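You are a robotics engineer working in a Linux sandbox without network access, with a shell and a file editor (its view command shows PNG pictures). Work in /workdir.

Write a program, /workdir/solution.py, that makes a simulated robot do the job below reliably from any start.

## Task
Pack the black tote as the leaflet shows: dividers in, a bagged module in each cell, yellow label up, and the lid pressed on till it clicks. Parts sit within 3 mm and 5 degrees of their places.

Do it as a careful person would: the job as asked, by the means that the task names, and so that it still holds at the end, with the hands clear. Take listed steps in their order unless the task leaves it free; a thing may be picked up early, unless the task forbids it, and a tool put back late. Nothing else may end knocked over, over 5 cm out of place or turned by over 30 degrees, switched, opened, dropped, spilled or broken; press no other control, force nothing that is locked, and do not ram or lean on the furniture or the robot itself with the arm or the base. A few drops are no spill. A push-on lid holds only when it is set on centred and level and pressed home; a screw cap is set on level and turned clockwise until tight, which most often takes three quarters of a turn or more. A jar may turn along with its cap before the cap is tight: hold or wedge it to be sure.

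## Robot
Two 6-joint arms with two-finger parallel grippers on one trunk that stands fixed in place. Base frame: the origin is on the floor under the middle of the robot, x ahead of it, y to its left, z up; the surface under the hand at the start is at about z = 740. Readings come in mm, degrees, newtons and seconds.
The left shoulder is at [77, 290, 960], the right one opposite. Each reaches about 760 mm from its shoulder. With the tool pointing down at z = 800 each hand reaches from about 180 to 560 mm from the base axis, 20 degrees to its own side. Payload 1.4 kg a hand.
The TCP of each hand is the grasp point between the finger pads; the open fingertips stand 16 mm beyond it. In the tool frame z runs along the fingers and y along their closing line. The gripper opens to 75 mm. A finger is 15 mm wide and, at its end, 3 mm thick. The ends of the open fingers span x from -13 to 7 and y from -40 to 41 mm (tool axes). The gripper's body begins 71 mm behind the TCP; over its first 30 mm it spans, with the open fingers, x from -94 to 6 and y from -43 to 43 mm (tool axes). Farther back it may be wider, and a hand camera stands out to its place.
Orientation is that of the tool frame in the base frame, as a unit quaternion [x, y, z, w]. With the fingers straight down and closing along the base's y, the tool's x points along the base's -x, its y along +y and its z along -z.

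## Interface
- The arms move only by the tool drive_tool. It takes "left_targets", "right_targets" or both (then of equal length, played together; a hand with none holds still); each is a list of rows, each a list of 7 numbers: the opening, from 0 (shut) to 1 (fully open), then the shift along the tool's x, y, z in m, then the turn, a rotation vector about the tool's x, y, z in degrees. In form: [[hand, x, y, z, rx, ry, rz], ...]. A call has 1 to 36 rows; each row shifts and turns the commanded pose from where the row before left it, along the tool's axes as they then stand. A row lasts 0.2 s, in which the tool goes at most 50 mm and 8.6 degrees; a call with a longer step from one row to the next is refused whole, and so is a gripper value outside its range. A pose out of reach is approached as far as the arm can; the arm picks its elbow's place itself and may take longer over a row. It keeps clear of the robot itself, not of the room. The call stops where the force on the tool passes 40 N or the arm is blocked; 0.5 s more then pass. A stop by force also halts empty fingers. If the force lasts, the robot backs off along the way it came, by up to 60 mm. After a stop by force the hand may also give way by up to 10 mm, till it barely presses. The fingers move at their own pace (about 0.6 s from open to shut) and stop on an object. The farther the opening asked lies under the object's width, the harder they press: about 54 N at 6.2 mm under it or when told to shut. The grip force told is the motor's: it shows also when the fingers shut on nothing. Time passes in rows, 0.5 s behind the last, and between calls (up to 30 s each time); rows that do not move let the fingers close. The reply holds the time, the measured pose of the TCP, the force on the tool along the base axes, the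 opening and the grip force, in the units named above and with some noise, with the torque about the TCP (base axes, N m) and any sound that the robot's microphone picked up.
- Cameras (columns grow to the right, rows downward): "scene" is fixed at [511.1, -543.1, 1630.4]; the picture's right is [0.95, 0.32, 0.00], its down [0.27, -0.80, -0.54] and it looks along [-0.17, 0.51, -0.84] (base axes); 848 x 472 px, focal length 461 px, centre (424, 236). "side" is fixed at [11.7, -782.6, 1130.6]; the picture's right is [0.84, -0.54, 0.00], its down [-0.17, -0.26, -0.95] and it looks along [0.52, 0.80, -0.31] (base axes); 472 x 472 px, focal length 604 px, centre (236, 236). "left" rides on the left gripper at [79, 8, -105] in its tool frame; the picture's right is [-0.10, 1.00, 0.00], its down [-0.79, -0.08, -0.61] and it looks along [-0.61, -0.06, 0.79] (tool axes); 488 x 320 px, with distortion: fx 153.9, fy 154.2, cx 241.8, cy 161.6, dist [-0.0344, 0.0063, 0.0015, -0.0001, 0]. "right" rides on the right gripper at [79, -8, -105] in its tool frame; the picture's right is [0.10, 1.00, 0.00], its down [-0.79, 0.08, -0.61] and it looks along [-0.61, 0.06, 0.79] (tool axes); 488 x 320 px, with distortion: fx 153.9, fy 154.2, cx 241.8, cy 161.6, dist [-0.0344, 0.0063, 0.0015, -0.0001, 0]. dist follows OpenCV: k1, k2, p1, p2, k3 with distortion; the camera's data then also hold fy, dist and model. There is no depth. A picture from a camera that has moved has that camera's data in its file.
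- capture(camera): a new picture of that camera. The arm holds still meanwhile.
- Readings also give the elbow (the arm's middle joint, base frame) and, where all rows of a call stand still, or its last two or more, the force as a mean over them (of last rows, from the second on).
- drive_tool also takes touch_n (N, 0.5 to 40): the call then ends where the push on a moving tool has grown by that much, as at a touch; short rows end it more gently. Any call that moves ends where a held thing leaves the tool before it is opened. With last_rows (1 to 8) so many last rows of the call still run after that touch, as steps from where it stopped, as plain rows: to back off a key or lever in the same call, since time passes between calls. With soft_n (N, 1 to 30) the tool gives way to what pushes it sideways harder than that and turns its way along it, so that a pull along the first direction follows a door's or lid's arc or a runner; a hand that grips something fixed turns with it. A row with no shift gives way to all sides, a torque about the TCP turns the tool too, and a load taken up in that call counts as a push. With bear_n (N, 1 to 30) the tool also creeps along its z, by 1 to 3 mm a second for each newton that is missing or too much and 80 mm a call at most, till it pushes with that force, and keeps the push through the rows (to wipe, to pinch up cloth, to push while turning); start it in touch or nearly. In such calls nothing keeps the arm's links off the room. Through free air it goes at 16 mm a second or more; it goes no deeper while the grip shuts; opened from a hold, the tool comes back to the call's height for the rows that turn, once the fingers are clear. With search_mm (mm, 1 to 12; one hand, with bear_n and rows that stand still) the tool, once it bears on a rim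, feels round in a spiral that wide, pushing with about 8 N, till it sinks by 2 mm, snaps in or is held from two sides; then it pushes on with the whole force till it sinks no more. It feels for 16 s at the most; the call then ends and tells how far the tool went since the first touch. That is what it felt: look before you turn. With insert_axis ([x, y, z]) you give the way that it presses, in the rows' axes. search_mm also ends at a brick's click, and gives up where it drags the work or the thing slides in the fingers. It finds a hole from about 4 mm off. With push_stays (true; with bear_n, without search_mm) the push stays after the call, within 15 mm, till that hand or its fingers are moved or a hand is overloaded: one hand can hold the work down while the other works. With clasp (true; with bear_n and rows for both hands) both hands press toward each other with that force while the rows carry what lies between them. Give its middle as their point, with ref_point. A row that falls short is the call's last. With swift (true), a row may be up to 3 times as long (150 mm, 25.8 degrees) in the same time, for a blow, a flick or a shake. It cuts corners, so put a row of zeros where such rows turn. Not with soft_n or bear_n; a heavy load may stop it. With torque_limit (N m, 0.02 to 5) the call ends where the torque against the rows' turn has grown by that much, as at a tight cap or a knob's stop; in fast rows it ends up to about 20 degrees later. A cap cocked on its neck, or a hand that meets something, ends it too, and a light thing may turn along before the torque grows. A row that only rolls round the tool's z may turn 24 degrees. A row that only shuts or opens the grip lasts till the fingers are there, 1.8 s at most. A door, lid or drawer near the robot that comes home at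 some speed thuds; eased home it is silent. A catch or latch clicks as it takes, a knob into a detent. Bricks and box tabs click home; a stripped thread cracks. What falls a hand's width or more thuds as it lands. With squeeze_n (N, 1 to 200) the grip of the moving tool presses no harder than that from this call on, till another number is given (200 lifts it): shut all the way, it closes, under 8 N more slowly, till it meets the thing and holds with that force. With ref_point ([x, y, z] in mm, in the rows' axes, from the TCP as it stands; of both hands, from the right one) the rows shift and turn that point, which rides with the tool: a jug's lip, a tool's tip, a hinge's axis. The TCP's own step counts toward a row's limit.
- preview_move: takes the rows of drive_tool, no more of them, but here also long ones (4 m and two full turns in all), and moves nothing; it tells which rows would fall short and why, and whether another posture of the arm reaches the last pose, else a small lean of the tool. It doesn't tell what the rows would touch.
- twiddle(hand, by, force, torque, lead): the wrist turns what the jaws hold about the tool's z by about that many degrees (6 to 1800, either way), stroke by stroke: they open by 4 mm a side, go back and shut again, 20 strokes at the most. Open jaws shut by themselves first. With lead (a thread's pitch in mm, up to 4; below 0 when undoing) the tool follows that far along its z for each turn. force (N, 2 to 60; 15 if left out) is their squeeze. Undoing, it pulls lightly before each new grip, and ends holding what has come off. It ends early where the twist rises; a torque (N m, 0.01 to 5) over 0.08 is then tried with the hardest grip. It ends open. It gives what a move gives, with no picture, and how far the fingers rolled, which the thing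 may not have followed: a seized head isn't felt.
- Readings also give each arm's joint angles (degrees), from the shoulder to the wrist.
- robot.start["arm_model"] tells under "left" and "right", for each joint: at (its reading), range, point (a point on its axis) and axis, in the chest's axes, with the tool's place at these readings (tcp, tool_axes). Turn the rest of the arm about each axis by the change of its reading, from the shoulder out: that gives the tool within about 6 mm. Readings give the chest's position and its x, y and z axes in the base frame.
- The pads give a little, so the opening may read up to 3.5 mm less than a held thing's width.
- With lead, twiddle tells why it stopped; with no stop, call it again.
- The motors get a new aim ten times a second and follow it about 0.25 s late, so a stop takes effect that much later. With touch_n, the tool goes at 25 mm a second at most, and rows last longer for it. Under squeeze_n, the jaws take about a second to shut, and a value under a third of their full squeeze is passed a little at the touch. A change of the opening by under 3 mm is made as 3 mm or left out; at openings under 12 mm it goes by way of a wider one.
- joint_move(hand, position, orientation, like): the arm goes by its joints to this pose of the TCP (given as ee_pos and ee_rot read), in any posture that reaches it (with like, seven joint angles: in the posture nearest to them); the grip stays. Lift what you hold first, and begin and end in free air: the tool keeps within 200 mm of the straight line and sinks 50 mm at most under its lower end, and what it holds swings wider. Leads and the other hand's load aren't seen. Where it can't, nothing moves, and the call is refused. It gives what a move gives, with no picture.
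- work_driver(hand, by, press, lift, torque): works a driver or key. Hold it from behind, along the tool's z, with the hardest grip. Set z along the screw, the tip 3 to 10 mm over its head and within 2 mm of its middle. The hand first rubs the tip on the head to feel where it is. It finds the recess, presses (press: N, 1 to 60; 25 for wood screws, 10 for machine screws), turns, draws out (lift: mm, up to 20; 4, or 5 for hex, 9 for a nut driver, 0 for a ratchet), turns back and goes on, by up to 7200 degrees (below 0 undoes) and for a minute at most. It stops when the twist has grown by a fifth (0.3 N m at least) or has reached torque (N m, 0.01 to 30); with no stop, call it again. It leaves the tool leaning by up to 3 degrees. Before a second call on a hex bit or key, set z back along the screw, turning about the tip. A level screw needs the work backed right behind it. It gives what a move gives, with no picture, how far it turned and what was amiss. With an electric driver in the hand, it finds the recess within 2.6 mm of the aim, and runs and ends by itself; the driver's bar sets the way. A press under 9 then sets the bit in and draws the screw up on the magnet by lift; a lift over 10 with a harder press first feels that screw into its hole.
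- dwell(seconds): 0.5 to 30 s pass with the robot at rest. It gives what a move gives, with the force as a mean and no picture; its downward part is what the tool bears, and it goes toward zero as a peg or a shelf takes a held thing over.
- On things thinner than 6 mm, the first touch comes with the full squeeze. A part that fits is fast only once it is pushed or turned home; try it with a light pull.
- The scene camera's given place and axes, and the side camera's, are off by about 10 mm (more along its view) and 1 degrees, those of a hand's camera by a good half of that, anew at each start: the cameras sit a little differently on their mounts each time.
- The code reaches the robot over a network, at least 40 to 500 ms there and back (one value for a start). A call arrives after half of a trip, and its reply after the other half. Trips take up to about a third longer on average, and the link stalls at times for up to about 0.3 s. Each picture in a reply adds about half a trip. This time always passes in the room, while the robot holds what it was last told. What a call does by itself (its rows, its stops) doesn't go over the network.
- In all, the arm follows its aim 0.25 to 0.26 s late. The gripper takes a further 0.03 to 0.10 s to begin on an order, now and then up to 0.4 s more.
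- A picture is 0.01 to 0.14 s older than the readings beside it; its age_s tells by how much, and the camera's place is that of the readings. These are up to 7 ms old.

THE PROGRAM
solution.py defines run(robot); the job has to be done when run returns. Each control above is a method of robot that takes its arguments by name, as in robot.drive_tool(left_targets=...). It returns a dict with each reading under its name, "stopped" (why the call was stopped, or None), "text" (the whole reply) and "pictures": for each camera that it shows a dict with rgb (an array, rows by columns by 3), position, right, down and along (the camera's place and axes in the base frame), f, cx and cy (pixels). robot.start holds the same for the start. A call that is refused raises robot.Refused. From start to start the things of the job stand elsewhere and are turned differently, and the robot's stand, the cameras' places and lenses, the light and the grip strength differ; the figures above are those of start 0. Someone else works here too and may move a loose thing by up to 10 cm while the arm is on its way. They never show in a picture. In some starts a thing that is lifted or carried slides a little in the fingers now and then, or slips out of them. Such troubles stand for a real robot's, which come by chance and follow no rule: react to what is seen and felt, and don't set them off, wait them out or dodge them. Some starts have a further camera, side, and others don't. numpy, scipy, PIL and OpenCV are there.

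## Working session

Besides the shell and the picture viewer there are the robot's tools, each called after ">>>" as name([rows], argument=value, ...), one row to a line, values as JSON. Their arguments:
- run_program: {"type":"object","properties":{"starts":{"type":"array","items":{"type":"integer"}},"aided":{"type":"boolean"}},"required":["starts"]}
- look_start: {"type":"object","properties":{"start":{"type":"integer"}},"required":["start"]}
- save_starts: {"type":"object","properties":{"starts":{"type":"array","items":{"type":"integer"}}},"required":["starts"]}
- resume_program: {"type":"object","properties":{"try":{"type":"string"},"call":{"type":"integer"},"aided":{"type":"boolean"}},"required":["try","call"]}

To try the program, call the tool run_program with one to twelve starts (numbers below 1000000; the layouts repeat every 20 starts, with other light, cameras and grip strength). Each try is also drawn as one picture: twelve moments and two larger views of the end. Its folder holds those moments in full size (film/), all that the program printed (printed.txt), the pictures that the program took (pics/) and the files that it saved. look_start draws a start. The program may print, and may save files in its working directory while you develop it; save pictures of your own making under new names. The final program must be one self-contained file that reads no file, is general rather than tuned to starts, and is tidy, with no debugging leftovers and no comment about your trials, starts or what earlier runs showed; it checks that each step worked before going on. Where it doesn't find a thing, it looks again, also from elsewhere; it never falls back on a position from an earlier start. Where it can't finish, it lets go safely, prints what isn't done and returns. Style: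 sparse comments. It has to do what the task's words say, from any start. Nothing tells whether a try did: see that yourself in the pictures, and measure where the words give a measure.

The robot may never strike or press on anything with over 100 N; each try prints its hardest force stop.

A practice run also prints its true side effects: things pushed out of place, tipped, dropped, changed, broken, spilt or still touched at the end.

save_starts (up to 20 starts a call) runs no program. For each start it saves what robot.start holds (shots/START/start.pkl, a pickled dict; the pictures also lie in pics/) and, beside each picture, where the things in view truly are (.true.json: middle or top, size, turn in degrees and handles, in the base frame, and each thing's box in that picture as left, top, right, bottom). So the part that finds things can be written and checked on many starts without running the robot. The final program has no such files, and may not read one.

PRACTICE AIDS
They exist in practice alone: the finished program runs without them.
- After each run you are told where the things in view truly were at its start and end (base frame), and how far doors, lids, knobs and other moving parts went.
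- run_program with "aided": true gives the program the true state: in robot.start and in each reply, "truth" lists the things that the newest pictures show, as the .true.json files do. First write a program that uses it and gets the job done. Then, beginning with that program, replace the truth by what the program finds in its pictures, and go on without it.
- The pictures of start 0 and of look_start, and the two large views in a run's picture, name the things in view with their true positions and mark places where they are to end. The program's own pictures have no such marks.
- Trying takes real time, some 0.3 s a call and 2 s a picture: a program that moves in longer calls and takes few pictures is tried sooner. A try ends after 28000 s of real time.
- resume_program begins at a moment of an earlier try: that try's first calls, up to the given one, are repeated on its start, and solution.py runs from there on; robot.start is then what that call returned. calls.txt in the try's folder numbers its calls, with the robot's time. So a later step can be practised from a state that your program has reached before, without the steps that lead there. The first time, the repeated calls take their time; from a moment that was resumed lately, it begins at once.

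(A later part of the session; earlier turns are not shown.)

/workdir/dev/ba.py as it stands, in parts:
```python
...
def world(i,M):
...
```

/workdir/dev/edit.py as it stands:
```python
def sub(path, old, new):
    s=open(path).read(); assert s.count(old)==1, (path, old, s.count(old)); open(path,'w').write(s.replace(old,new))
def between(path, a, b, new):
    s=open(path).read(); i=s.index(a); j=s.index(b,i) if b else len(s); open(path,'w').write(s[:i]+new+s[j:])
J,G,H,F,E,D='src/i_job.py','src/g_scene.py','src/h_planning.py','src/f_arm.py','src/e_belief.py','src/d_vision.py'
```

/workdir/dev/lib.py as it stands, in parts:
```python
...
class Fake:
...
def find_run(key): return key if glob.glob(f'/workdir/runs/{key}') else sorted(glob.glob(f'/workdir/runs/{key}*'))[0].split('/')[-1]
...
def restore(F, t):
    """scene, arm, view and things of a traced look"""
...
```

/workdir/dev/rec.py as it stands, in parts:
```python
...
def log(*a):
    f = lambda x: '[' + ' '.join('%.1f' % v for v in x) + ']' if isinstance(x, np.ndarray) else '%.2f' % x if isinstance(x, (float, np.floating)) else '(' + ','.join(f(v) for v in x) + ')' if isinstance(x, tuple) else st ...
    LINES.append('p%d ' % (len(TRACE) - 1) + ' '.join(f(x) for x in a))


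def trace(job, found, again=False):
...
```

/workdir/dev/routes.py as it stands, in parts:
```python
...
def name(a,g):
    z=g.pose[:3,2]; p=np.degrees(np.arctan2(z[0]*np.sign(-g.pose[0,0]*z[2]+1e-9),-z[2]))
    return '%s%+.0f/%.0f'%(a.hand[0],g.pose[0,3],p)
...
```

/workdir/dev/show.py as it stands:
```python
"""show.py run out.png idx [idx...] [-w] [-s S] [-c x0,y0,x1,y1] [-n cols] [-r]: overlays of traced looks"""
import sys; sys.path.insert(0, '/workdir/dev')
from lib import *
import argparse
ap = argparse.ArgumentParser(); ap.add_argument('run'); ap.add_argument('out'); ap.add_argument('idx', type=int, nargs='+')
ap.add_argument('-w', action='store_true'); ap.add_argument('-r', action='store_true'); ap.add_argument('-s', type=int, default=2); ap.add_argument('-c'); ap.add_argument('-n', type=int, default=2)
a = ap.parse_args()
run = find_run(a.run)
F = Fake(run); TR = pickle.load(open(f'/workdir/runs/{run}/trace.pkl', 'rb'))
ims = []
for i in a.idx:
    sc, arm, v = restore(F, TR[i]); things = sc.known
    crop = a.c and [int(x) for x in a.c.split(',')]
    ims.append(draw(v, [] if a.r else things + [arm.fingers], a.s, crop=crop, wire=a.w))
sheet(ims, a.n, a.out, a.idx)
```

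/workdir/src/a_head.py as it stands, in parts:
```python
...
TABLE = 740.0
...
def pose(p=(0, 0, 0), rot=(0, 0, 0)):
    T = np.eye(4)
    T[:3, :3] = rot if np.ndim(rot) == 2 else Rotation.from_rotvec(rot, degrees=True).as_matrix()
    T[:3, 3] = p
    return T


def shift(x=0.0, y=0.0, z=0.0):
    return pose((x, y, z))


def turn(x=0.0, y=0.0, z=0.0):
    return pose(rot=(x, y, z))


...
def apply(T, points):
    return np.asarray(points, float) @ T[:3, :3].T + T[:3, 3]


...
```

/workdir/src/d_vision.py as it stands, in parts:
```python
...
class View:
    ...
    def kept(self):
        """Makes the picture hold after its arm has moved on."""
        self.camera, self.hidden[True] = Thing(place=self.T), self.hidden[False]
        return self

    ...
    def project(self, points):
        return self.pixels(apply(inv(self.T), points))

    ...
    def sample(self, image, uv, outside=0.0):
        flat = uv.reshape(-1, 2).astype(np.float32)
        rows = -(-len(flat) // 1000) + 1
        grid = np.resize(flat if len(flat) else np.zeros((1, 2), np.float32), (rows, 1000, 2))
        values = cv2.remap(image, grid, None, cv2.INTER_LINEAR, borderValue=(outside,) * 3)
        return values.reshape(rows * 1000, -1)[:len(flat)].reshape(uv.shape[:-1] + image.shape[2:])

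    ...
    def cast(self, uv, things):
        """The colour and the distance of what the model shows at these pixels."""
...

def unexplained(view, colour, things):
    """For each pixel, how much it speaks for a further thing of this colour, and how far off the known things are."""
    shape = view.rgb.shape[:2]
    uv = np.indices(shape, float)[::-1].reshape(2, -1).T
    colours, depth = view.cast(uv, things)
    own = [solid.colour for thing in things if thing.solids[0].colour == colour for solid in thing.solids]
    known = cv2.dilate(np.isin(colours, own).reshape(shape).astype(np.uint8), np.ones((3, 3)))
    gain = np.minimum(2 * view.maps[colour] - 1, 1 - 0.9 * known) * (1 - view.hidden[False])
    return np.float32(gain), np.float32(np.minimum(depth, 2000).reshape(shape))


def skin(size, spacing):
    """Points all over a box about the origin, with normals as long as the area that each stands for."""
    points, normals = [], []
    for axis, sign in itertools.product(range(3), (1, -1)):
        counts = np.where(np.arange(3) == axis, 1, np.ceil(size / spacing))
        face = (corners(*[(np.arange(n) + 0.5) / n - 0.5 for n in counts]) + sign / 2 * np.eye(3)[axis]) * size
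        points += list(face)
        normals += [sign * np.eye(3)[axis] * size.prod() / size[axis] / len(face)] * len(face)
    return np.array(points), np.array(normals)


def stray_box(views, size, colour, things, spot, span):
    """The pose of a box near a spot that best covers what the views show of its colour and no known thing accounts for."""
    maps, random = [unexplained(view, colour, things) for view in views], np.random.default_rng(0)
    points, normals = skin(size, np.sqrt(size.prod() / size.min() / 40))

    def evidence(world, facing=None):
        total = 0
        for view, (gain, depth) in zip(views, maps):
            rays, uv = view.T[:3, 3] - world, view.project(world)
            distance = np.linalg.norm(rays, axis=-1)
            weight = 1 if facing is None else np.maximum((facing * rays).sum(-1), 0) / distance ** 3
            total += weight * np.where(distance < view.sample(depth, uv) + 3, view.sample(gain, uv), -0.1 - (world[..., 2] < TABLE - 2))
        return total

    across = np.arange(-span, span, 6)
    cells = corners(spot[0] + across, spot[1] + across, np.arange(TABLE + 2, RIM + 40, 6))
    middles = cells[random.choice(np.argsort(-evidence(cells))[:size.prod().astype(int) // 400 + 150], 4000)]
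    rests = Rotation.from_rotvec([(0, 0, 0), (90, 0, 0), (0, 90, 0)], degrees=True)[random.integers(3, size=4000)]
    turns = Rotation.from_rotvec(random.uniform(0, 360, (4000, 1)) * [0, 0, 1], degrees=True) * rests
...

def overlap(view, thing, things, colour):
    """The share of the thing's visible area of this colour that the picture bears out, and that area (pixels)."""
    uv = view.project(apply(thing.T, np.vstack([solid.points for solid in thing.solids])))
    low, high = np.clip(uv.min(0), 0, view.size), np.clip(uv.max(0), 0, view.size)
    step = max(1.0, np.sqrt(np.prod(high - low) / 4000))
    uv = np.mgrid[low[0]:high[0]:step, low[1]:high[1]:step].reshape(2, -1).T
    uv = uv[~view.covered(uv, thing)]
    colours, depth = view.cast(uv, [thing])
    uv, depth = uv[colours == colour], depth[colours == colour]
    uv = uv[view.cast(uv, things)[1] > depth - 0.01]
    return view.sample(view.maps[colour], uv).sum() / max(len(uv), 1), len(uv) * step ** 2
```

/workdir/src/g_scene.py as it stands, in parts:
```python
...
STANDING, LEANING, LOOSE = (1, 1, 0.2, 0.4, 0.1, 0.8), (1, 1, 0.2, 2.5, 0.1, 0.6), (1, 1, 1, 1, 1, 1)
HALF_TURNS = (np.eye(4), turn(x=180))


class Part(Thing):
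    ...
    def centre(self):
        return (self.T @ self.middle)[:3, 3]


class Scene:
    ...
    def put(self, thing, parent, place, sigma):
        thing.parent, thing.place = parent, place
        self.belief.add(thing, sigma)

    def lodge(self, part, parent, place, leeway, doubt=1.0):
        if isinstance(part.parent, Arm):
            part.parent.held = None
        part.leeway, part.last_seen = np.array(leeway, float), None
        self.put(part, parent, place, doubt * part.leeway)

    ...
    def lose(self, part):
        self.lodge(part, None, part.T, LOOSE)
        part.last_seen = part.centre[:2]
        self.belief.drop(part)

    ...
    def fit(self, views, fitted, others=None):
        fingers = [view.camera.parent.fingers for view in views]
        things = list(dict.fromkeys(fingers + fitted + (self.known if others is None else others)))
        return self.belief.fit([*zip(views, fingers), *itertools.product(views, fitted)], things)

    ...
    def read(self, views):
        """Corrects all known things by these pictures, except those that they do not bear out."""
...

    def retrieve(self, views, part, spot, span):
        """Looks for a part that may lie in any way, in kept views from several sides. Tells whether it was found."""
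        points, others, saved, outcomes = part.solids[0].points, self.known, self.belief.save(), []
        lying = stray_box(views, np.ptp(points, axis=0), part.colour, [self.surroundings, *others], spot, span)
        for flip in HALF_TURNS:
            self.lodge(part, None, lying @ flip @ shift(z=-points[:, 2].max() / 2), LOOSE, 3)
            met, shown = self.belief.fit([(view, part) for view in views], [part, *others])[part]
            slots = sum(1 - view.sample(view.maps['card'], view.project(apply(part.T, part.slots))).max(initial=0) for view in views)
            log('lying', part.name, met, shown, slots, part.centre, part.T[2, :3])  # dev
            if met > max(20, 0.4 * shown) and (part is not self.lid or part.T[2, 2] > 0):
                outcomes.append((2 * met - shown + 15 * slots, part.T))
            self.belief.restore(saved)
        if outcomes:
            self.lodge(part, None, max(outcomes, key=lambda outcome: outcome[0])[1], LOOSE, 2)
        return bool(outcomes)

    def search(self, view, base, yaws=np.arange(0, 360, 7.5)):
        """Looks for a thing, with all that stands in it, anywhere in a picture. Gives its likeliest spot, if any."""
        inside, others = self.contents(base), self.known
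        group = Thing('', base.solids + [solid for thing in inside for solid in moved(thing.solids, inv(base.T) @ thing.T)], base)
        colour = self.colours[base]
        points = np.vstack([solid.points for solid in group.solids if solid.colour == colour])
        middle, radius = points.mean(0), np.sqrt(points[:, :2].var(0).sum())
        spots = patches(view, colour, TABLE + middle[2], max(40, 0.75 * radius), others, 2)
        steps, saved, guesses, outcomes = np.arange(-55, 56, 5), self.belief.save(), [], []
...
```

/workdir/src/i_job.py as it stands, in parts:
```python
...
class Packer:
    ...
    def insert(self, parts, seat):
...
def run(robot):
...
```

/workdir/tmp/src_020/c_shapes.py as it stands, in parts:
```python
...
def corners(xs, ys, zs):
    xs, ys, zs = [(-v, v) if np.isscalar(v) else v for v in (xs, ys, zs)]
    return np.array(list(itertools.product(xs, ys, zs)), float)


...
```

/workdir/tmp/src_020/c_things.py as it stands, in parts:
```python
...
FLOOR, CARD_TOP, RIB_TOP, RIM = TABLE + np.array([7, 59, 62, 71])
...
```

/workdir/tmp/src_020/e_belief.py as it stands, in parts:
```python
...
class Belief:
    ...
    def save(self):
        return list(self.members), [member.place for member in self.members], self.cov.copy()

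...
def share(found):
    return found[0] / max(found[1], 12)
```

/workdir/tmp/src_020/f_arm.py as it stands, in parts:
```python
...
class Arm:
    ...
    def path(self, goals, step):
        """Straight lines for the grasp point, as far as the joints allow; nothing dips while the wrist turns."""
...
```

View /workdir/tmp/a.png

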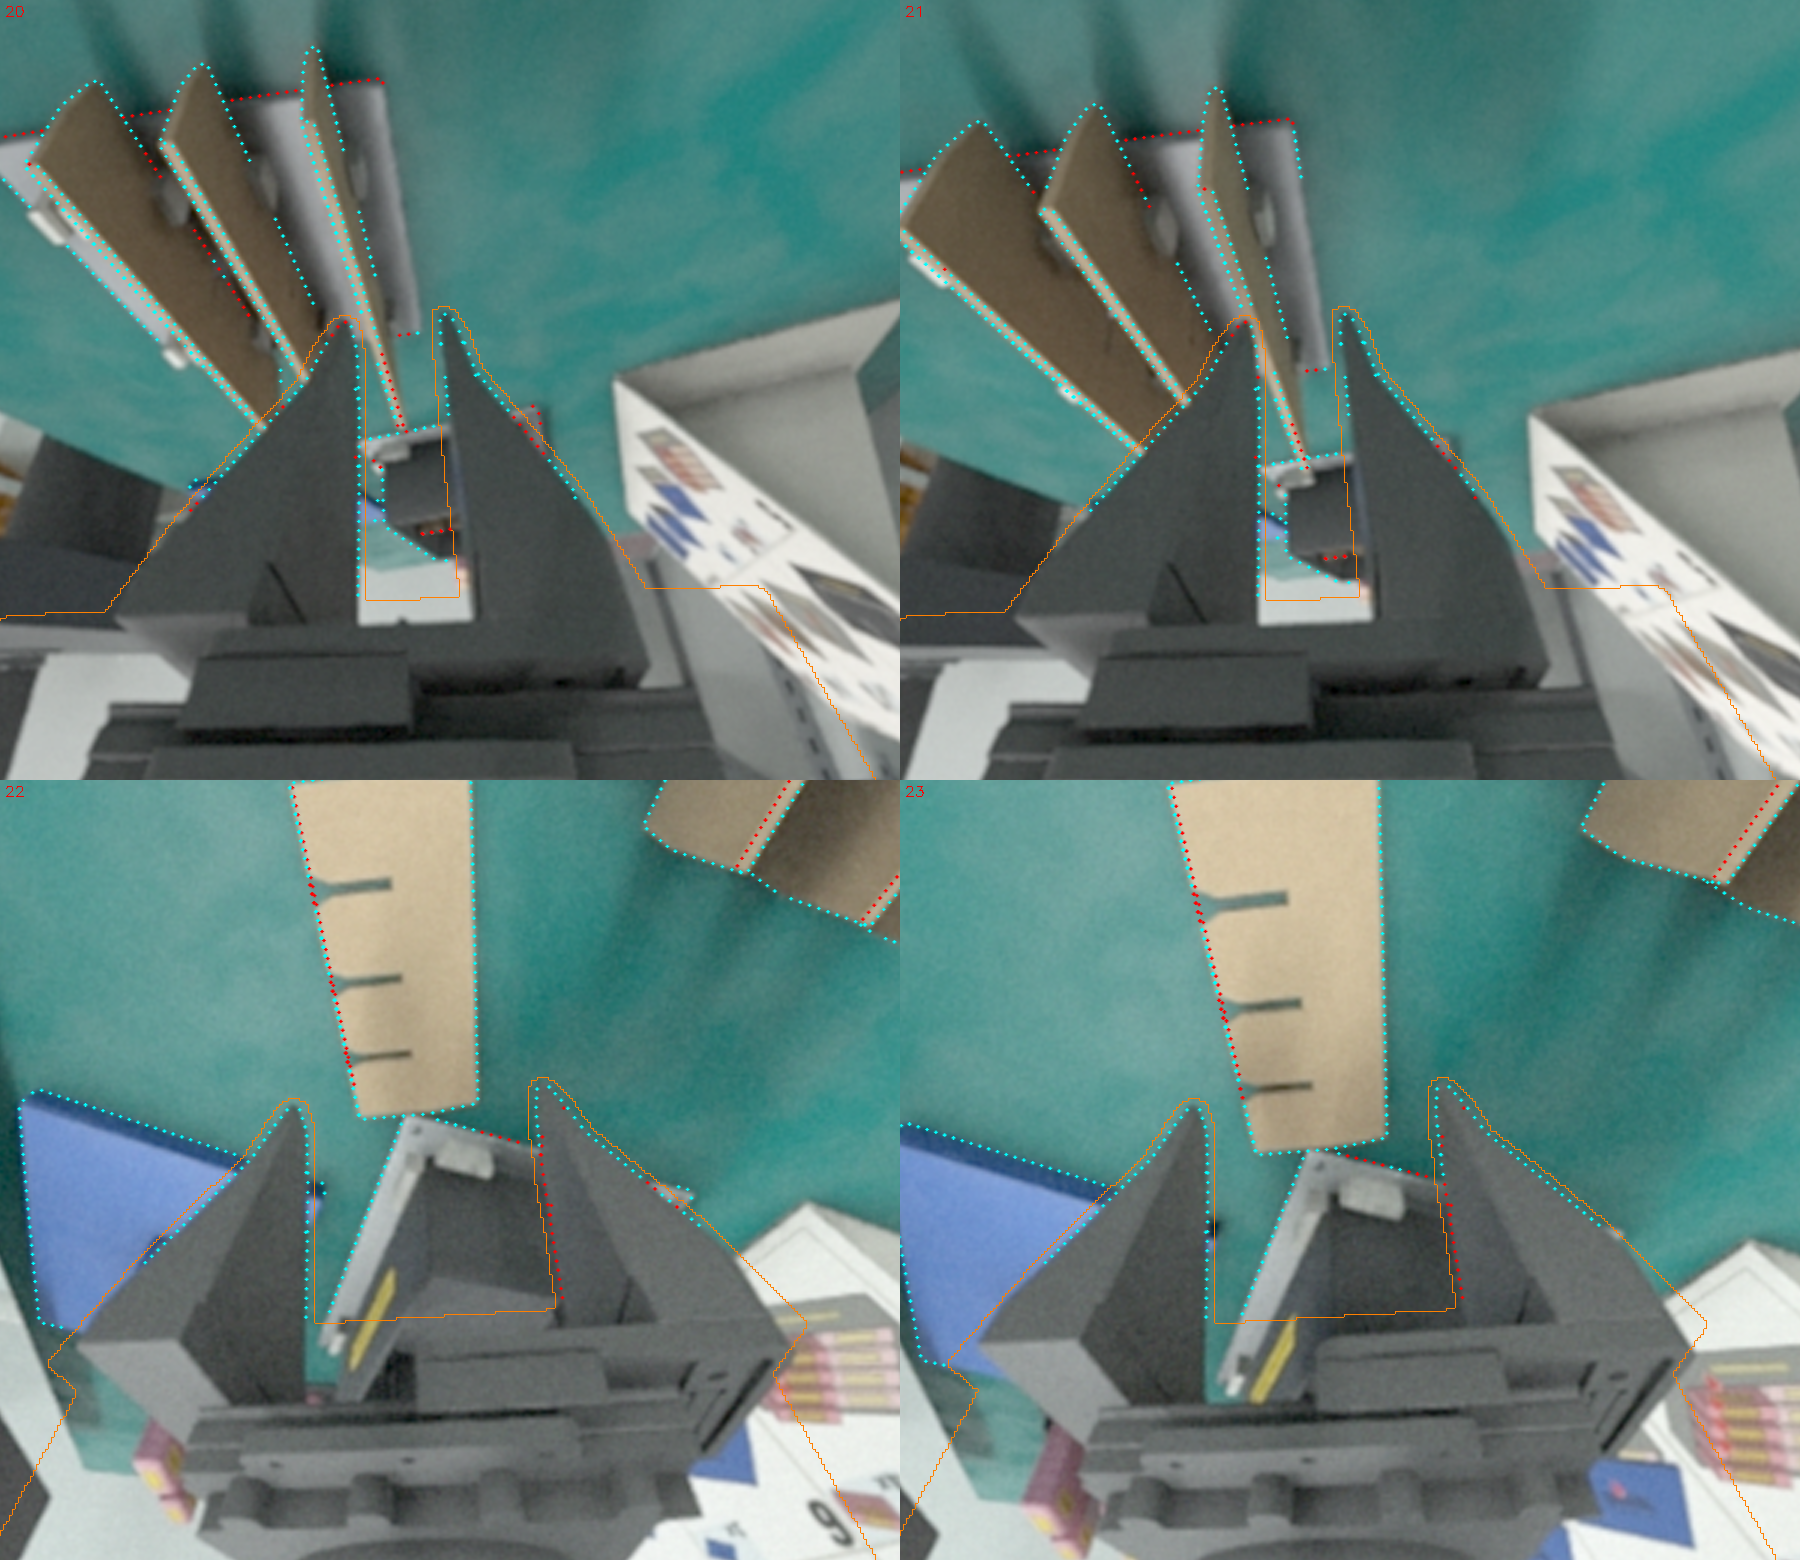

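```bash
cd /workdir; python3 - <<'EOF'
import pickle,numpy as np
L=pickle.load(open('runs/021_start12/log.pkl','rb')); TR=pickle.load(open('runs/021_start12/trace.pkl','rb'))
for p in 86,92,109,115:
    a=TR[p]['call']
    for n in range(a+1,a+9):
        (name,kw),r=L[n]
        if 'left_ee_pos' not in r: continue
        rows=np.array(kw.get('left_targets',np.zeros((0,7))))
        print(n,name[:5],len(rows),rows[:1,0],(rows[:,1:4].sum(0)*1000).round(1),r['left_ee_pos'],r['left_force'],r['left_finger_gap'],r['left_finger_force'],r['stopped'],[(x['centre'],x.get('tilt')) for x in r.get('truth',[]) if 'lid' in x['name']])
    print()
EOF
```

```text
399 drive 4 [0.44] [ 2.  -0.6 28.2] [242.8, 134.0, 778.5] [0.3, 0.8, 1.3] 33.3 0.1 None [([246.0, 144.0, 758.0], 0)]
400 drive 1 [0.44] [ 0.1 -0.7  0.8] [242.1, 133.0, 777.1] [0.7, 0.1, 0.7] 33.3 0.1 None [([246.0, 144.0, 758.0], 0)]
401 drive 1 [0.44] [ 0.8 -0.6  1.1] [240.2, 133.4, 775.1] [1.6, 0.1, 0.3] 33.3 0.1 None [([246.0, 144.0, 758.0], 0)]
402 drive 1 [0.44] [-0.   1.1  0.2] [240.7, 133.6, 774.4] [0.8, 0.2, -0.5] 33.3 0.1 None [([246.0, 144.0, 758.0], 0)]
403 drive 2 [0.] [0. 0. 0.] [241.7, 134.0, 773.8] [1.1, -0.7, 0.8] 11.4 58.8 None [([246.0, 144.0, 759.0], 0)]
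404 drive 6 [0.] [-19.    0.  -86.2] [241.3, 135.4, 859.0] [0.3, 1.1, -0.9] 0.0 41.3 stopped in row 6 (left hand): the held thing left the tool; the commanded pose is now the measured one [([244.0, 145.0, 758.0], 0)]
405 drive 4 [0.] [-15.3  -1.  -70.3] [240.0, 138.0, 927.6] [-0.8, 0.2, -0.5] 0.0 41.8 None [([244.0, 145.0, 758.0], 0)]
406 drive 8 [0.2] [-115.9  -28.3   58.6] [249.2, 11.9, 888.0] [-0.9, 1.3, -0.6] 15.0 0.0 None [([244.0, 145.0, 758.0], 0)]

427 drive 4 [0.44] [ 1.8  0.5 28.3] [239.7, 133.4, 776.9] [0.3, 1.1, 1.7] 33.0 0.2 None [([244.0, 145.0, 758.0], 0)]
428 drive 1 [0.44] [ 0.7 -1.2  0.2] [237.5, 134.5, 775.4] [0.2, -0.3, 0.2] 33.0 0.0 None [([244.0, 145.0, 758.0], 0)]
429 drive 2 [0.] [0. 0. 0.] [237.7, 134.6, 775.2] [0.6, 0.4, 1.2] 11.4 58.6 None [([243.0, 144.0, 759.0], 0)]
430 drive 6 [0.] [-20.5  -1.5 -86.1] [236.8, 137.2, 861.3] [0.0, 0.1, 0.2] 0.0 45.6 stopped in row 6 (left hand): the held thing left the tool; the commanded pose is now the measured one [([240.0, 146.0, 758.0], 0)]
431 drive 4 [0.] [-15.7  -1.4 -67.9] [234.7, 139.1, 928.5] [0.8, 0.8, -1.1] 0.0 45.2 None [([240.0, 146.0, 758.0], 0)]
432 drive 8 [0.2] [-116.   -25.4   59.3] [245.0, 11.4, 888.2] [0.8, -1.7, 0.7] 15.0 0.0 None [([240.0, 146.0, 758.0], 0)]
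433 dwell 0 [] [0. 0. 0.] [244.8, 11.3, 888.1] [-0.1, 1.0, -0.1] 15.0 0.0 None [([240.0, 146.0, 758.0], 0)]

499 drive 4 [0.44] [ 1.3 -1.8 29.5] [246.0, 134.3, 775.2] [0.0, 0.3, 0.9] 33.3 0.1 None [([250.0, 144.0, 758.0], 0)]
500 drive 1 [0.44] [ 0.1 -0.7 -0.3] [244.0, 134.3, 774.5] [0.8, 0.1, -0.4] 33.3 0.0 None [([250.0, 144.0, 758.0], 0)]
501 drive 2 [0.] [0. 0. 0.] [244.1, 134.0, 774.6] [-0.2, 0.9, -0.7] 11.4 59.2 None [([249.0, 144.0, 759.0], 0)]
502 drive 6 [0.] [-20.1  -0.1 -86.8] [241.8, 136.9, 839.9] [-0.5, 0.0, -2.1] 0.0 40.7 stopped in row 4 (left hand): the held thing left the tool; the commanded pose is now the measured one [([247.0, 145.0, 758.0], 0)]
503 drive 6 [0.] [-19.5  -0.6 -88.5] [240.5, 139.5, 926.9] [0.1, -1.1, -0.3] 0.0 40.5 None [([247.0, 145.0, 758.0], 0)]
504 drive 9 [0.2] [-117.7  -15.9   57.2] [250.9, 10.7, 887.6] [0.2, 2.0, -1.0] 15.0 0.0 None [([247.0, 145.0, 758.0], 0)]
505 dwell 0 [] [0. 0. 0.] [250.9, 10.7, 887.6] [-1.7, 1.2, -0.4] 15.0 0.2 None [([247.0, 145.0, 758.0], 0)]

525 drive 4 [0.44] [ 2.4 -0.4 28.6] [242.2, 134.4, 775.3] [0.4, 0.0, 0.0] 33.0 0.1 None [([247.0, 145.0, 758.0], 0)]
526 drive 2 [0.] [0. 0. 0.] [242.3, 134.4, 774.9] [0.3, -0.1, 1.6] 11.4 58.6 None [([247.0, 145.0, 759.0], 0)]
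527 drive 7 [0.] [-21.4   0.3 -87.2] [240.2, 137.6, 859.5] [0.1, 0.3, -1.4] 11.4 58.9 None [([244.0, 148.0, 843.0], 1)]
528 drive 10 [0.] [-53.6 189.2  11.3] [426.8, 73.1, 864.0] [-2.3, 1.1, -1.1] 11.4 59.1 None [([427.0, 79.0, 847.0], 0)]
529 drive 0 [] [0. 0. 0.] [427.0, 73.1, 864.1] [-1.0, 0.8, -1.4] 11.4 59.4 None [([427.0, 79.0, 847.0], 0)]
530 dwell 0 [] [0. 0. 0.] [427.0, 73.1, 864.1] [-1.5, 0.4, -1.2] 11.4 59.4 None [([427.0, 79.0, 847.0], 0)]
```

```bash
cd /workdir; cat > dev/t_locate.py <<'EOF'
import os; os.environ['OMP_NUM_THREADS'] = os.environ['OPENBLAS_NUM_THREADS'] = '1'
import sys,re,time; sys.path.insert(0,'/workdir/dev')
import lib
from lib import *
if '-v' not in sys.argv: lib.log=lambda *a:None
for key in [a for a in sys.argv[1:] if a!='-v']:
    run,*only=key.split(':'); run=find_run(run); F=Fake(run); TR=pickle.load(open(f'/workdir/runs/{run}/trace.pkl','rb'))
    ps=sorted({int(m) for m in re.findall(r'^p(\d+) lying',open(f'/workdir/runs/{run}/log.txt').read(),re.M)})
    for p in [int(x) for x in only] or ps:
        views=[]; found=collections.defaultdict(lambda:np.zeros(2,int))
        for i in range(p-3,p+1):
            sc,arm,v=restore(F,TR[i]); views.append(v.kept())
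            for k,T,h,f in TR[i]['things']: found[k]+=f
        now={x[0] for x in TR[p]['things']}
        k,T=next((x[0],x[1]) for t in TR[p::-1] for x in t['things'] if x[0] not in now)
        part=sc.all[k]; t0=time.time(); spot=apply(T,[0,0,26])[:2]
        odd=[sc.all[j] for j in now if isinstance(sc.all[j],Part) and found[j][1]>40 and share(found[j])<0.5 and np.linalg.norm(sc.all[j].centre[:2]-spot)<120]
        for o in odd: sc.lose(o)
        for q in [part]+odd:
            ok=sc.retrieve(views,q,spot,140)
            tr=[x for x in F.L[TR[p]['call']][1]['truth'] if q.name in x['name']]
            if ok and tr:
                x=min(tr,key=lambda x:np.linalg.norm(x['centre']-q.centre))
                print(run[4:],p,q.name,'err',(q.centre-x['centre']).round(1),'tilt %.0f true %d'%(np.degrees(np.arccos(q.T[2,2])),x.get('tilt',0)),'%.0fs'%(time.time()-t0))
            else: print(run[4:],p,q.name,'found' if ok else 'NOT FOUND')
EOF
PYTHONPATH=dev python3 - <<'EOF'
from edit import *
between(D, 'def unexplained(', 'def overlap(', '''def unexplained(view, colour, things):
    """How much each pixel speaks for a further thing of this colour, or for its label, and how far off the known things are."""
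    shape = view.rgb.shape[:2]
    colours, depth = view.cast(np.indices(shape, float)[::-1].reshape(2, -1).T, things)
    own = [solid.colour for thing in things if thing.solids[0].colour == colour for solid in thing.solids]
    known = cv2.dilate(np.isin(colours, own).reshape(shape).astype(np.uint8), np.ones((3, 3)))
    gains = [np.minimum(2 * member - 1, 1 - 0.9 * known) * (1 - view.hidden[False])
             for member in (view.maps[colour], view.maps[colour] * view.maps['label'])]
    return np.float32(np.dstack([*gains, np.minimum(depth, 2000).reshape(shape)]))


def skin(solid, count):
    """Points all over the box round a solid, with normals as long as the area that each stands for."""
    size, points, normals = np.ptp(solid.points, axis=0), [], []
    for axis, sign in itertools.product(range(3), (1, -1)):
        counts = np.where(np.arange(3) == axis, 1, np.ceil(size / np.sqrt(size.prod() / size.min() / count)))
        face = (corners(*[(np.arange(n) + 0.5) / n - 0.5 for n in counts]) + sign / 2 * np.eye(3)[axis]) * size
        if solid.colour != 'label' or axis == size.argmin() and sign * solid.middle[axis] > 0:
            points += list(face + solid.points.min(0) + size / 2)
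            normals += [sign * np.eye(3)[axis] * size.prod() / size[axis] / len(face)] * len(face)
    return np.array(points), np.array(normals)


def stray_poses(views, thing, things, spot, span):
    """Poses near a spot in which a thing covers what the views show of its colour and no known thing accounts for."""
    body, random = thing.solids[0], np.random.default_rng(0)
    maps = [unexplained(view, body.colour, things) for view in views]
    skins = [skin(body, 36)] + [skin(solid, 6) for solid in thing.solids if solid.colour == 'label']
    points, normals = map(np.vstack, zip(*skins))
    labelled, middle = np.arange(len(points)) >= len(skins[0][0]), skins[0][0].mean(0)

    def evidence(world, facing=None):
        total = 0
        for view, image in zip(views, maps):
            rays, (gain, label, depth) = view.T[:3, 3] - world, np.moveaxis(view.sample(image, view.project(world)), -1, 0)
            distance, weight = np.linalg.norm(rays, axis=-1), 1
            if facing is not None:
                gain, weight = np.where(labelled, 3 * label, gain), np.maximum((facing * rays).sum(-1), 0) / distance ** 3
            height = world[..., 2] - TABLE
            total += weight * (np.where(distance < depth + 3, gain, -0.1 * (depth > 0)) - (height < -2) - 0.004 * height)
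        return total

    across = np.arange(-span, span, 6)
    cells = corners(spot[0] + across, spot[1] + across, np.arange(TABLE + 2, RIM + 40, 6))
    cells = cells[np.argsort(-evidence(cells))[:int(body.radius ** 2 / 6)]]
    rests = Rotation.create_group('O')
    for _ in range(4):
        middles = random.choice(cells, 2500)
        turns = Rotation.from_rotvec(random.uniform(0, 90, (2500, 1)) * [0, 0, 1], degrees=True) * rests[random.integers(24, size=2500)]
        for spread in np.geomspace(14, 1, 16):
            axes = turns.as_matrix().transpose(0, 2, 1)
            best = np.argsort(-evidence(middles[:, None] + (points - middle) @ axes, normals @ axes).sum(1))[:int(2 * spread) + 2]
            picks = np.resize(best, 400)
            steps = random.normal(0, spread, (400, 6)) * random.random((400, 6)) ** 2 * (np.arange(400) >= len(best))[:, None]
            middles, turns = middles[picks] + steps[:, :3], Rotation.from_rotvec(2 * steps[:, 3:], degrees=True) * turns[picks]
        for flip in np.eye(4), turn(x=180):
            yield pose(middles[0], turns[0].as_matrix()) @ flip @ shift(*-middle)


''')
between(G, '    def retrieve(', '    def search(', '''    def retrieve(self, views, part, spot, span):
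        """Looks for a part that may lie in any way, in kept views from several sides. Tells whether it was found."""
        others, saved, outcomes = self.known, self.belief.save(), []
        for place in stray_poses(views, part, [self.surroundings, *others], spot, span):
            self.put(part, None, place, 3 * part.leeway)
            met, shown = self.belief.fit([(view, part) for view in views], [part, *others])[part]
            slots = sum(np.sum(1 - view.sample(view.maps['card'], view.project(apply(part.T, part.slots)))) for view in views)
            log('lying', part.name, met, shown, slots, part.centre, part.T[2, :3])  # dev
            if met > max(20, 0.5 * shown) and (part is not self.lid or part.T[2, 2] > 0):
                outcomes.append((2 * met - shown + 4 * slots, part.T))
            self.belief.restore(saved)
        if outcomes:
            self.lodge(part, None, max(outcomes, key=lambda outcome: outcome[0])[1], LOOSE, 2)
        return bool(outcomes)

''')
sub(G, "HALF_TURNS = (np.eye(4), turn(x=180))\n", "")
EOF
(python3 dev/t_locate.py 021_start12 021_start26 & python3 dev/t_locate.py 021_start0:9:25:41:54:75 021_start3:9:15:21; wait)
```

```text
start12 10 short divider err [-7.8  3.9 -1.3] tilt 10 true 10 5s
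start12 26 long divider err [-8.1  2.3 -2.4] tilt 6 true 6 7s
start12 42 module err [-8.2  0.1 -2.1] tilt 4 true 0 7s
start12 66 module err [-8.   0.9  3. ] tilt 83 true 90 7s
start12 90 lid err [-7.9  2.7  3.5] tilt 4 true 0 5s
start12 96 lid err [-7.8  3.5  3.2] tilt 5 true 0 5s
start12 105 lid NOT FOUND
start12 113 lid err [-6.7  3.8  2.9] tilt 4 true 0 5s
start26 9 short divider err [-11.4   5.8  -4.1] tilt 4 true 0 5s
start26 25 long divider err [-10.1   4.8  -2.1] tilt 8 true 9 6s
start0 9 short divider err [-5.1 -1.2 -4.4] tilt 9 true 10 6s
start0 25 long divider err [-7.7 -6.2  6. ] tilt 49 true 32 5s
start0 25 long divider NOT FOUND
start0 41 module NOT FOUND
start0 41 module NOT FOUND
start0 54 module NOT FOUND
start0 54 module NOT FOUND
start0 75 module NOT FOUND
start0 75 module NOT FOUND
start3 9 short divider err [3.1 2.7 2.2] tilt 102 true 119 5s
start3 15 short divider err [0.1 2.5 2. ] tilt 93 true 90 5s
start3 21 short divider err [0.5 2.6 1.1] tilt 92 true 90 5s
```

```bash
cd /workdir; python3 dev/t_locate.py 021_start12:105 021_start3:9 -v | cut -c1-150; python3 dev/show.py 021_start12 tmp/a.png 102 103 104 105 -s 1 -n 4;  python3 dev/show.py 021_start0 tmp/b.png 38 39 40 41 -s 2 -n 4 -c 122,0,366,220; python3 dev/show.py 021_start3 tmp/c.png 6 7 8 9 -s 2 -n 4 -c 122,0,366,220; python3 -c "
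import cv2,numpy as np; cv2.imwrite('tmp/a.png',np.vstack([cv2.imread('tmp/%s.png'%x) for x in 'abc']))"
```

```text
lying lid 193 443 0.0 [243.31 151.82 738.25] [-0.15  0.02 -0.99]
lying lid 193 443 0.0 [242.98 155.51 762.98] [-0.15 -0.02  0.99]
lying lid 215 448 0.0 [243.7  146.69 766.04] [ 0.07 -0.01  1.  ]
lying lid 215 448 0.0 [243.4  144.83 741.11] [ 0.07  0.01 -1.  ]
lying lid 210 450 0.0 [243.39 144.72 741.45] [ 0.07  0.02 -1.  ]
lying lid 210 450 0.0 [243.81 146.58 766.37] [ 0.07 -0.02  1.  ]
lying lid 208 449 0.0 [243.31 144.69 741.39] [ 0.07  0.02 -1.  ]
lying lid 208 449 0.0 [243.94 146.49 766.32] [ 0.07 -0.02  1.  ]
start12 105 lid NOT FOUND
lying short divider 133 375 0.0 [325.63 258.7  757.69] [0.03 0.98 0.18]
lying short divider 206 353 3.8730686 [326.16 258.68 756.35] [ 0.05 -0.98 -0.2 ]
lying short divider 135 376 0.0 [325.67 258.73 757.27] [0.02 0.98 0.17]
lying short divider 207 354 3.836329 [326.17 258.69 756.19] [ 0.05 -0.98 -0.2 ]
lying short divider 138 373 0.0 [325.63 258.78 757.1 ] [-0.01 -0.98  0.18]
lying short divider 209 355 3.8835812 [326.08 258.76 755.91] [-0.05  0.98 -0.21]
lying short divider 137 374 0.0 [325.75 258.68 757.21] [-0.02 -0.99  0.16]
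lying short divider 211 358 3.8853407 [326.07 258.71 756.23] [-0.05  0.98 -0.22]
start3 9 short divider err [3.1 2.7 2.2] tilt 102 true 119 4s
```

View /workdir/tmp/a.png

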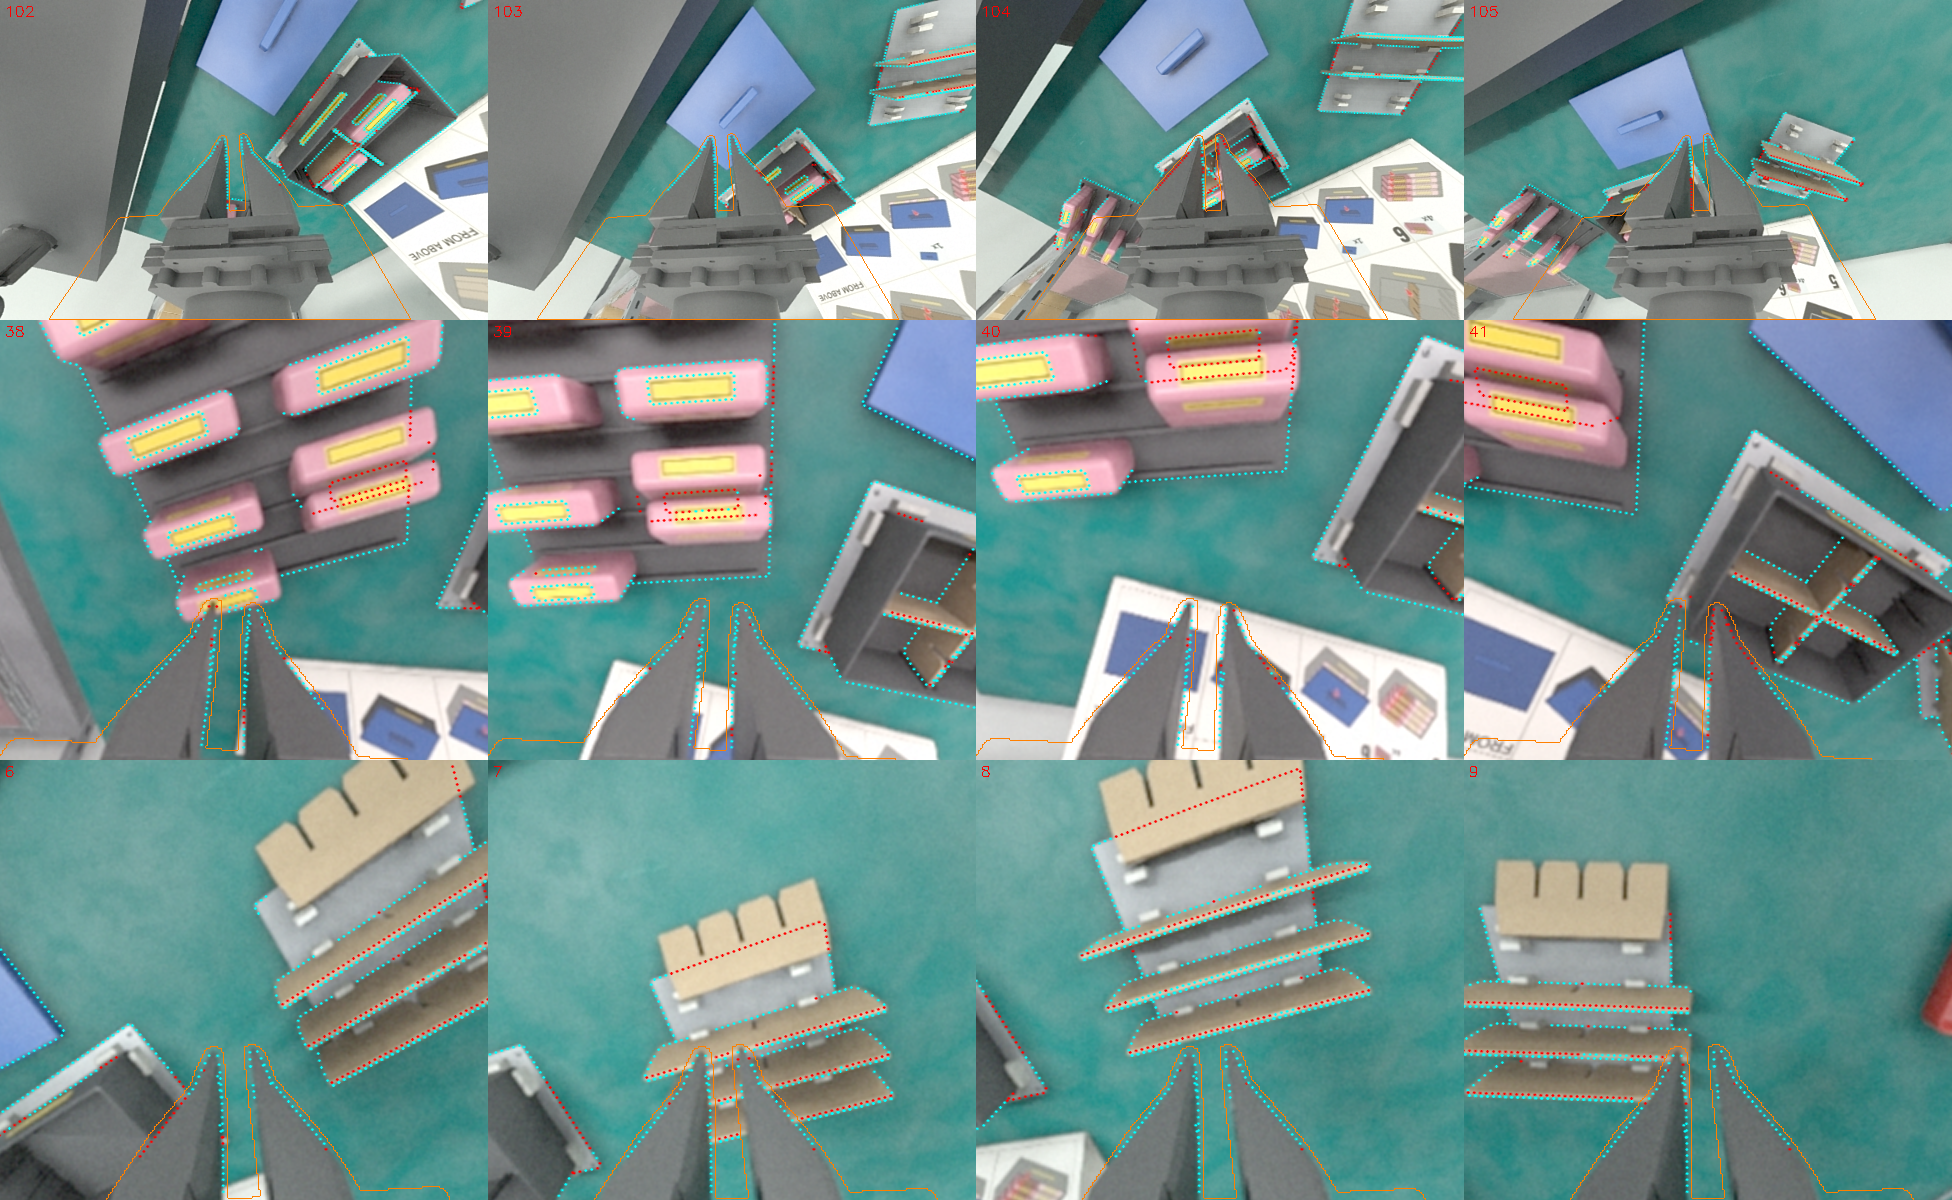

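```bash
cd /workdir; PYTHONPATH=dev python3 - <<'EOF'
from edit import *
between(D, 'def skin(', 'def stray_poses(', '''def skin(solid, count):
    """Points all over the box round a solid, with normals as long as the area that each stands for."""
    size, points, normals = np.ptp(solid.points, axis=0), [], []
    spacing, inset = np.sqrt(size.prod() / size.min() / count), np.minimum(1.5, size / 2)
    for axis, sign in itertools.product(range(3), (1, -1)):
        ticks = [np.linspace(-half, half, int(2 * half / spacing) + 2) for half in size / 2 - inset]
        ticks[axis] = [sign * size[axis] / 2]
        if solid.colour != 'label' or axis == size.argmin() and sign * solid.middle[axis] > 0:
            face = corners(*ticks) + solid.points.min(0) + size / 2
            points += list(face)
            normals += [sign * np.eye(3)[axis] * size.prod() / size[axis] / len(face)] * len(face)
    return np.array(points), np.array(normals)


''')
sub(D, "skin(body, 36)] + [skin(solid, 6)", "skin(body, 25)] + [skin(solid, 4)")
EOF
(python3 dev/t_locate.py 021_start12 021_start26 & python3 dev/t_locate.py 021_start0:9:25:41:54:75 021_start3:9:15:21; wait); python3 dev/t_locate.py 021_start0:41:25 -v | cut -c1-120
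```

```text
start12 10 short divider err [-11.   -0.2  -1.5] tilt 11 true 10 7s
start12 26 long divider err [-8.1  2.2 -2.2] tilt 6 true 6 7s
start12 42 module err [-7.2  0.9 -4.7] tilt 3 true 0 8s
start12 66 module err [-6.5  0.9 -1.6] tilt 91 true 90 8s
start12 90 lid NOT FOUND
start12 96 lid NOT FOUND
start12 105 lid NOT FOUND
start12 113 lid NOT FOUND
start26 9 short divider err [-11.5   4.   -8.4] tilt 2 true 0 7s
start26 25 long divider err [-8.8 15.  -1.1] tilt 9 true 9 7s
start0 9 short divider err [-2.2  3.4 -3. ] tilt 10 true 10 6s
start0 25 long divider err [-4.5 -6.3 -2.1] tilt 133 true 32 6s
start0 25 long divider NOT FOUND
start0 41 module NOT FOUND
start0 41 module NOT FOUND
start0 54 module NOT FOUND
start0 54 module NOT FOUND
start0 75 module NOT FOUND
start0 75 module NOT FOUND
start3 9 short divider err [-0.   2.6 -1.5] tilt 118 true 119 6s
start3 15 short divider err [0.4 1.8 1.6] tilt 90 true 90 5s
start3 21 short divider err [0.6 1.7 1.5] tilt 89 true 90 5s
lying module 146 433 0.0 [ 431.88 -253.17  774.23] [ 0.32 -0.73  0.61]
lying module 94 319 0.0 [ 430.15 -253.33  776.02] [ 0.32  0.73 -0.6 ]
lying module 84 328 0.0 [ 433.58 -252.26  764.02] [-0.04 -0.94 -0.33]
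lying module 107 414 0.0 [ 433.18 -251.36  764.16] [-0.05  0.94  0.34]
lying module 140 423 0.0 [ 429.76 -253.38  773.84] [ 0.26 -0.79  0.55]
lying module 97 313 0.0 [ 430.17 -253.23  773.15] [ 0.29  0.78 -0.55]
lying module 95 316 0.0 [ 430.02 -253.55  777.28] [ 0.38  0.71 -0.6 ]
lying module 143 431 0.0 [ 432.06 -253.46  775.24] [ 0.38 -0.7   0.6 ]
start0 41 module NOT FOUND
lying module 160 443 0.0 [ 431.82 -252.83  776.43] [ 0.31 -0.72  0.62]
lying module 110 326 0.0 [ 429.89 -252.49  777.32] [ 0.3   0.76 -0.58]
lying module 90 328 0.0 [ 434.76 -252.44  760.59] [-0.04 -0.95 -0.32]
lying module 106 412 0.0 [ 434.32 -251.53  761.99] [-0.05  0.94  0.35]
lying module 136 424 0.0 [ 429.93 -253.44  774.58] [ 0.27 -0.79  0.55]
lying module 93 318 0.0 [ 430.04 -252.54  774.14] [ 0.28  0.8  -0.53]
lying module 112 322 0.0 [ 429.5  -252.33  780.07] [ 0.37  0.74 -0.57]
lying module 156 435 0.0 [ 431.76 -253.16  777.76] [ 0.38 -0.7   0.61]
start0 41 module NOT FOUND
lying long divider 294 465 0.034654677 [503.59 224.7  765.83] [0.03 0.73 0.68]
lying long divider 308 451 0.0 [503.49 224.74 765.92] [ 0.03 -0.73 -0.68]
lying long divider 127 416 0.0 [509.95 224.86 759.52] [-0.01 -1.   -0.06]
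lying long divider 265 430 0.0 [510.99 224.99 752.45] [-0.    0.99 -0.15]
lying long divider 130 438 0.0 [511.43 227.34 762.02] [-0.05  0.99 -0.13]
lying long divider 181 460 0.0 [510.16 227.7  754.91] [-0.07 -0.99  0.15]
lying long divider 180 460 0.0 [510.06 227.61 754.92] [0.06 0.99 0.15]
lying long divider 135 438 0.0 [510.83 226.57 762.16] [ 0.04 -0.99 -0.13]
start0 25 long divider err [-4.5 -6.3 -2.1] tilt 133 true 32 5s
lying long divider 0 0 12.0 [314.87 362.65 731.05] [-0.   -0.31  0.95]
lying long divider 0 0 12.0 [314.87 362.65 731.05] [-0.    0.31 -0.95]
lying long divider 0 0 12.0 [308.9  353.3  730.99] [-0.    0.32 -0.95]
lying long divider 0 0 12.0 [308.9  353.3  730.99] [-0.   -0.32  0.95]
lying long divider 0 0 12.0 [319.62 371.37 737.44] [ 0.   -1.   -0.04]
lying long divider 0 0 12.0 [319.62 371.37 737.44] [0.   1.   0.04]
lying long divider 0 0 12.0 [328.82 390.27 746.3 ] [ 0.    0.29 -0.96]
lying long divider 0 0 12.0 [328.82 390.27 746.3 ] [ 0.   -0.29  0.96]
start0 25 long divider NOT FOUND
```

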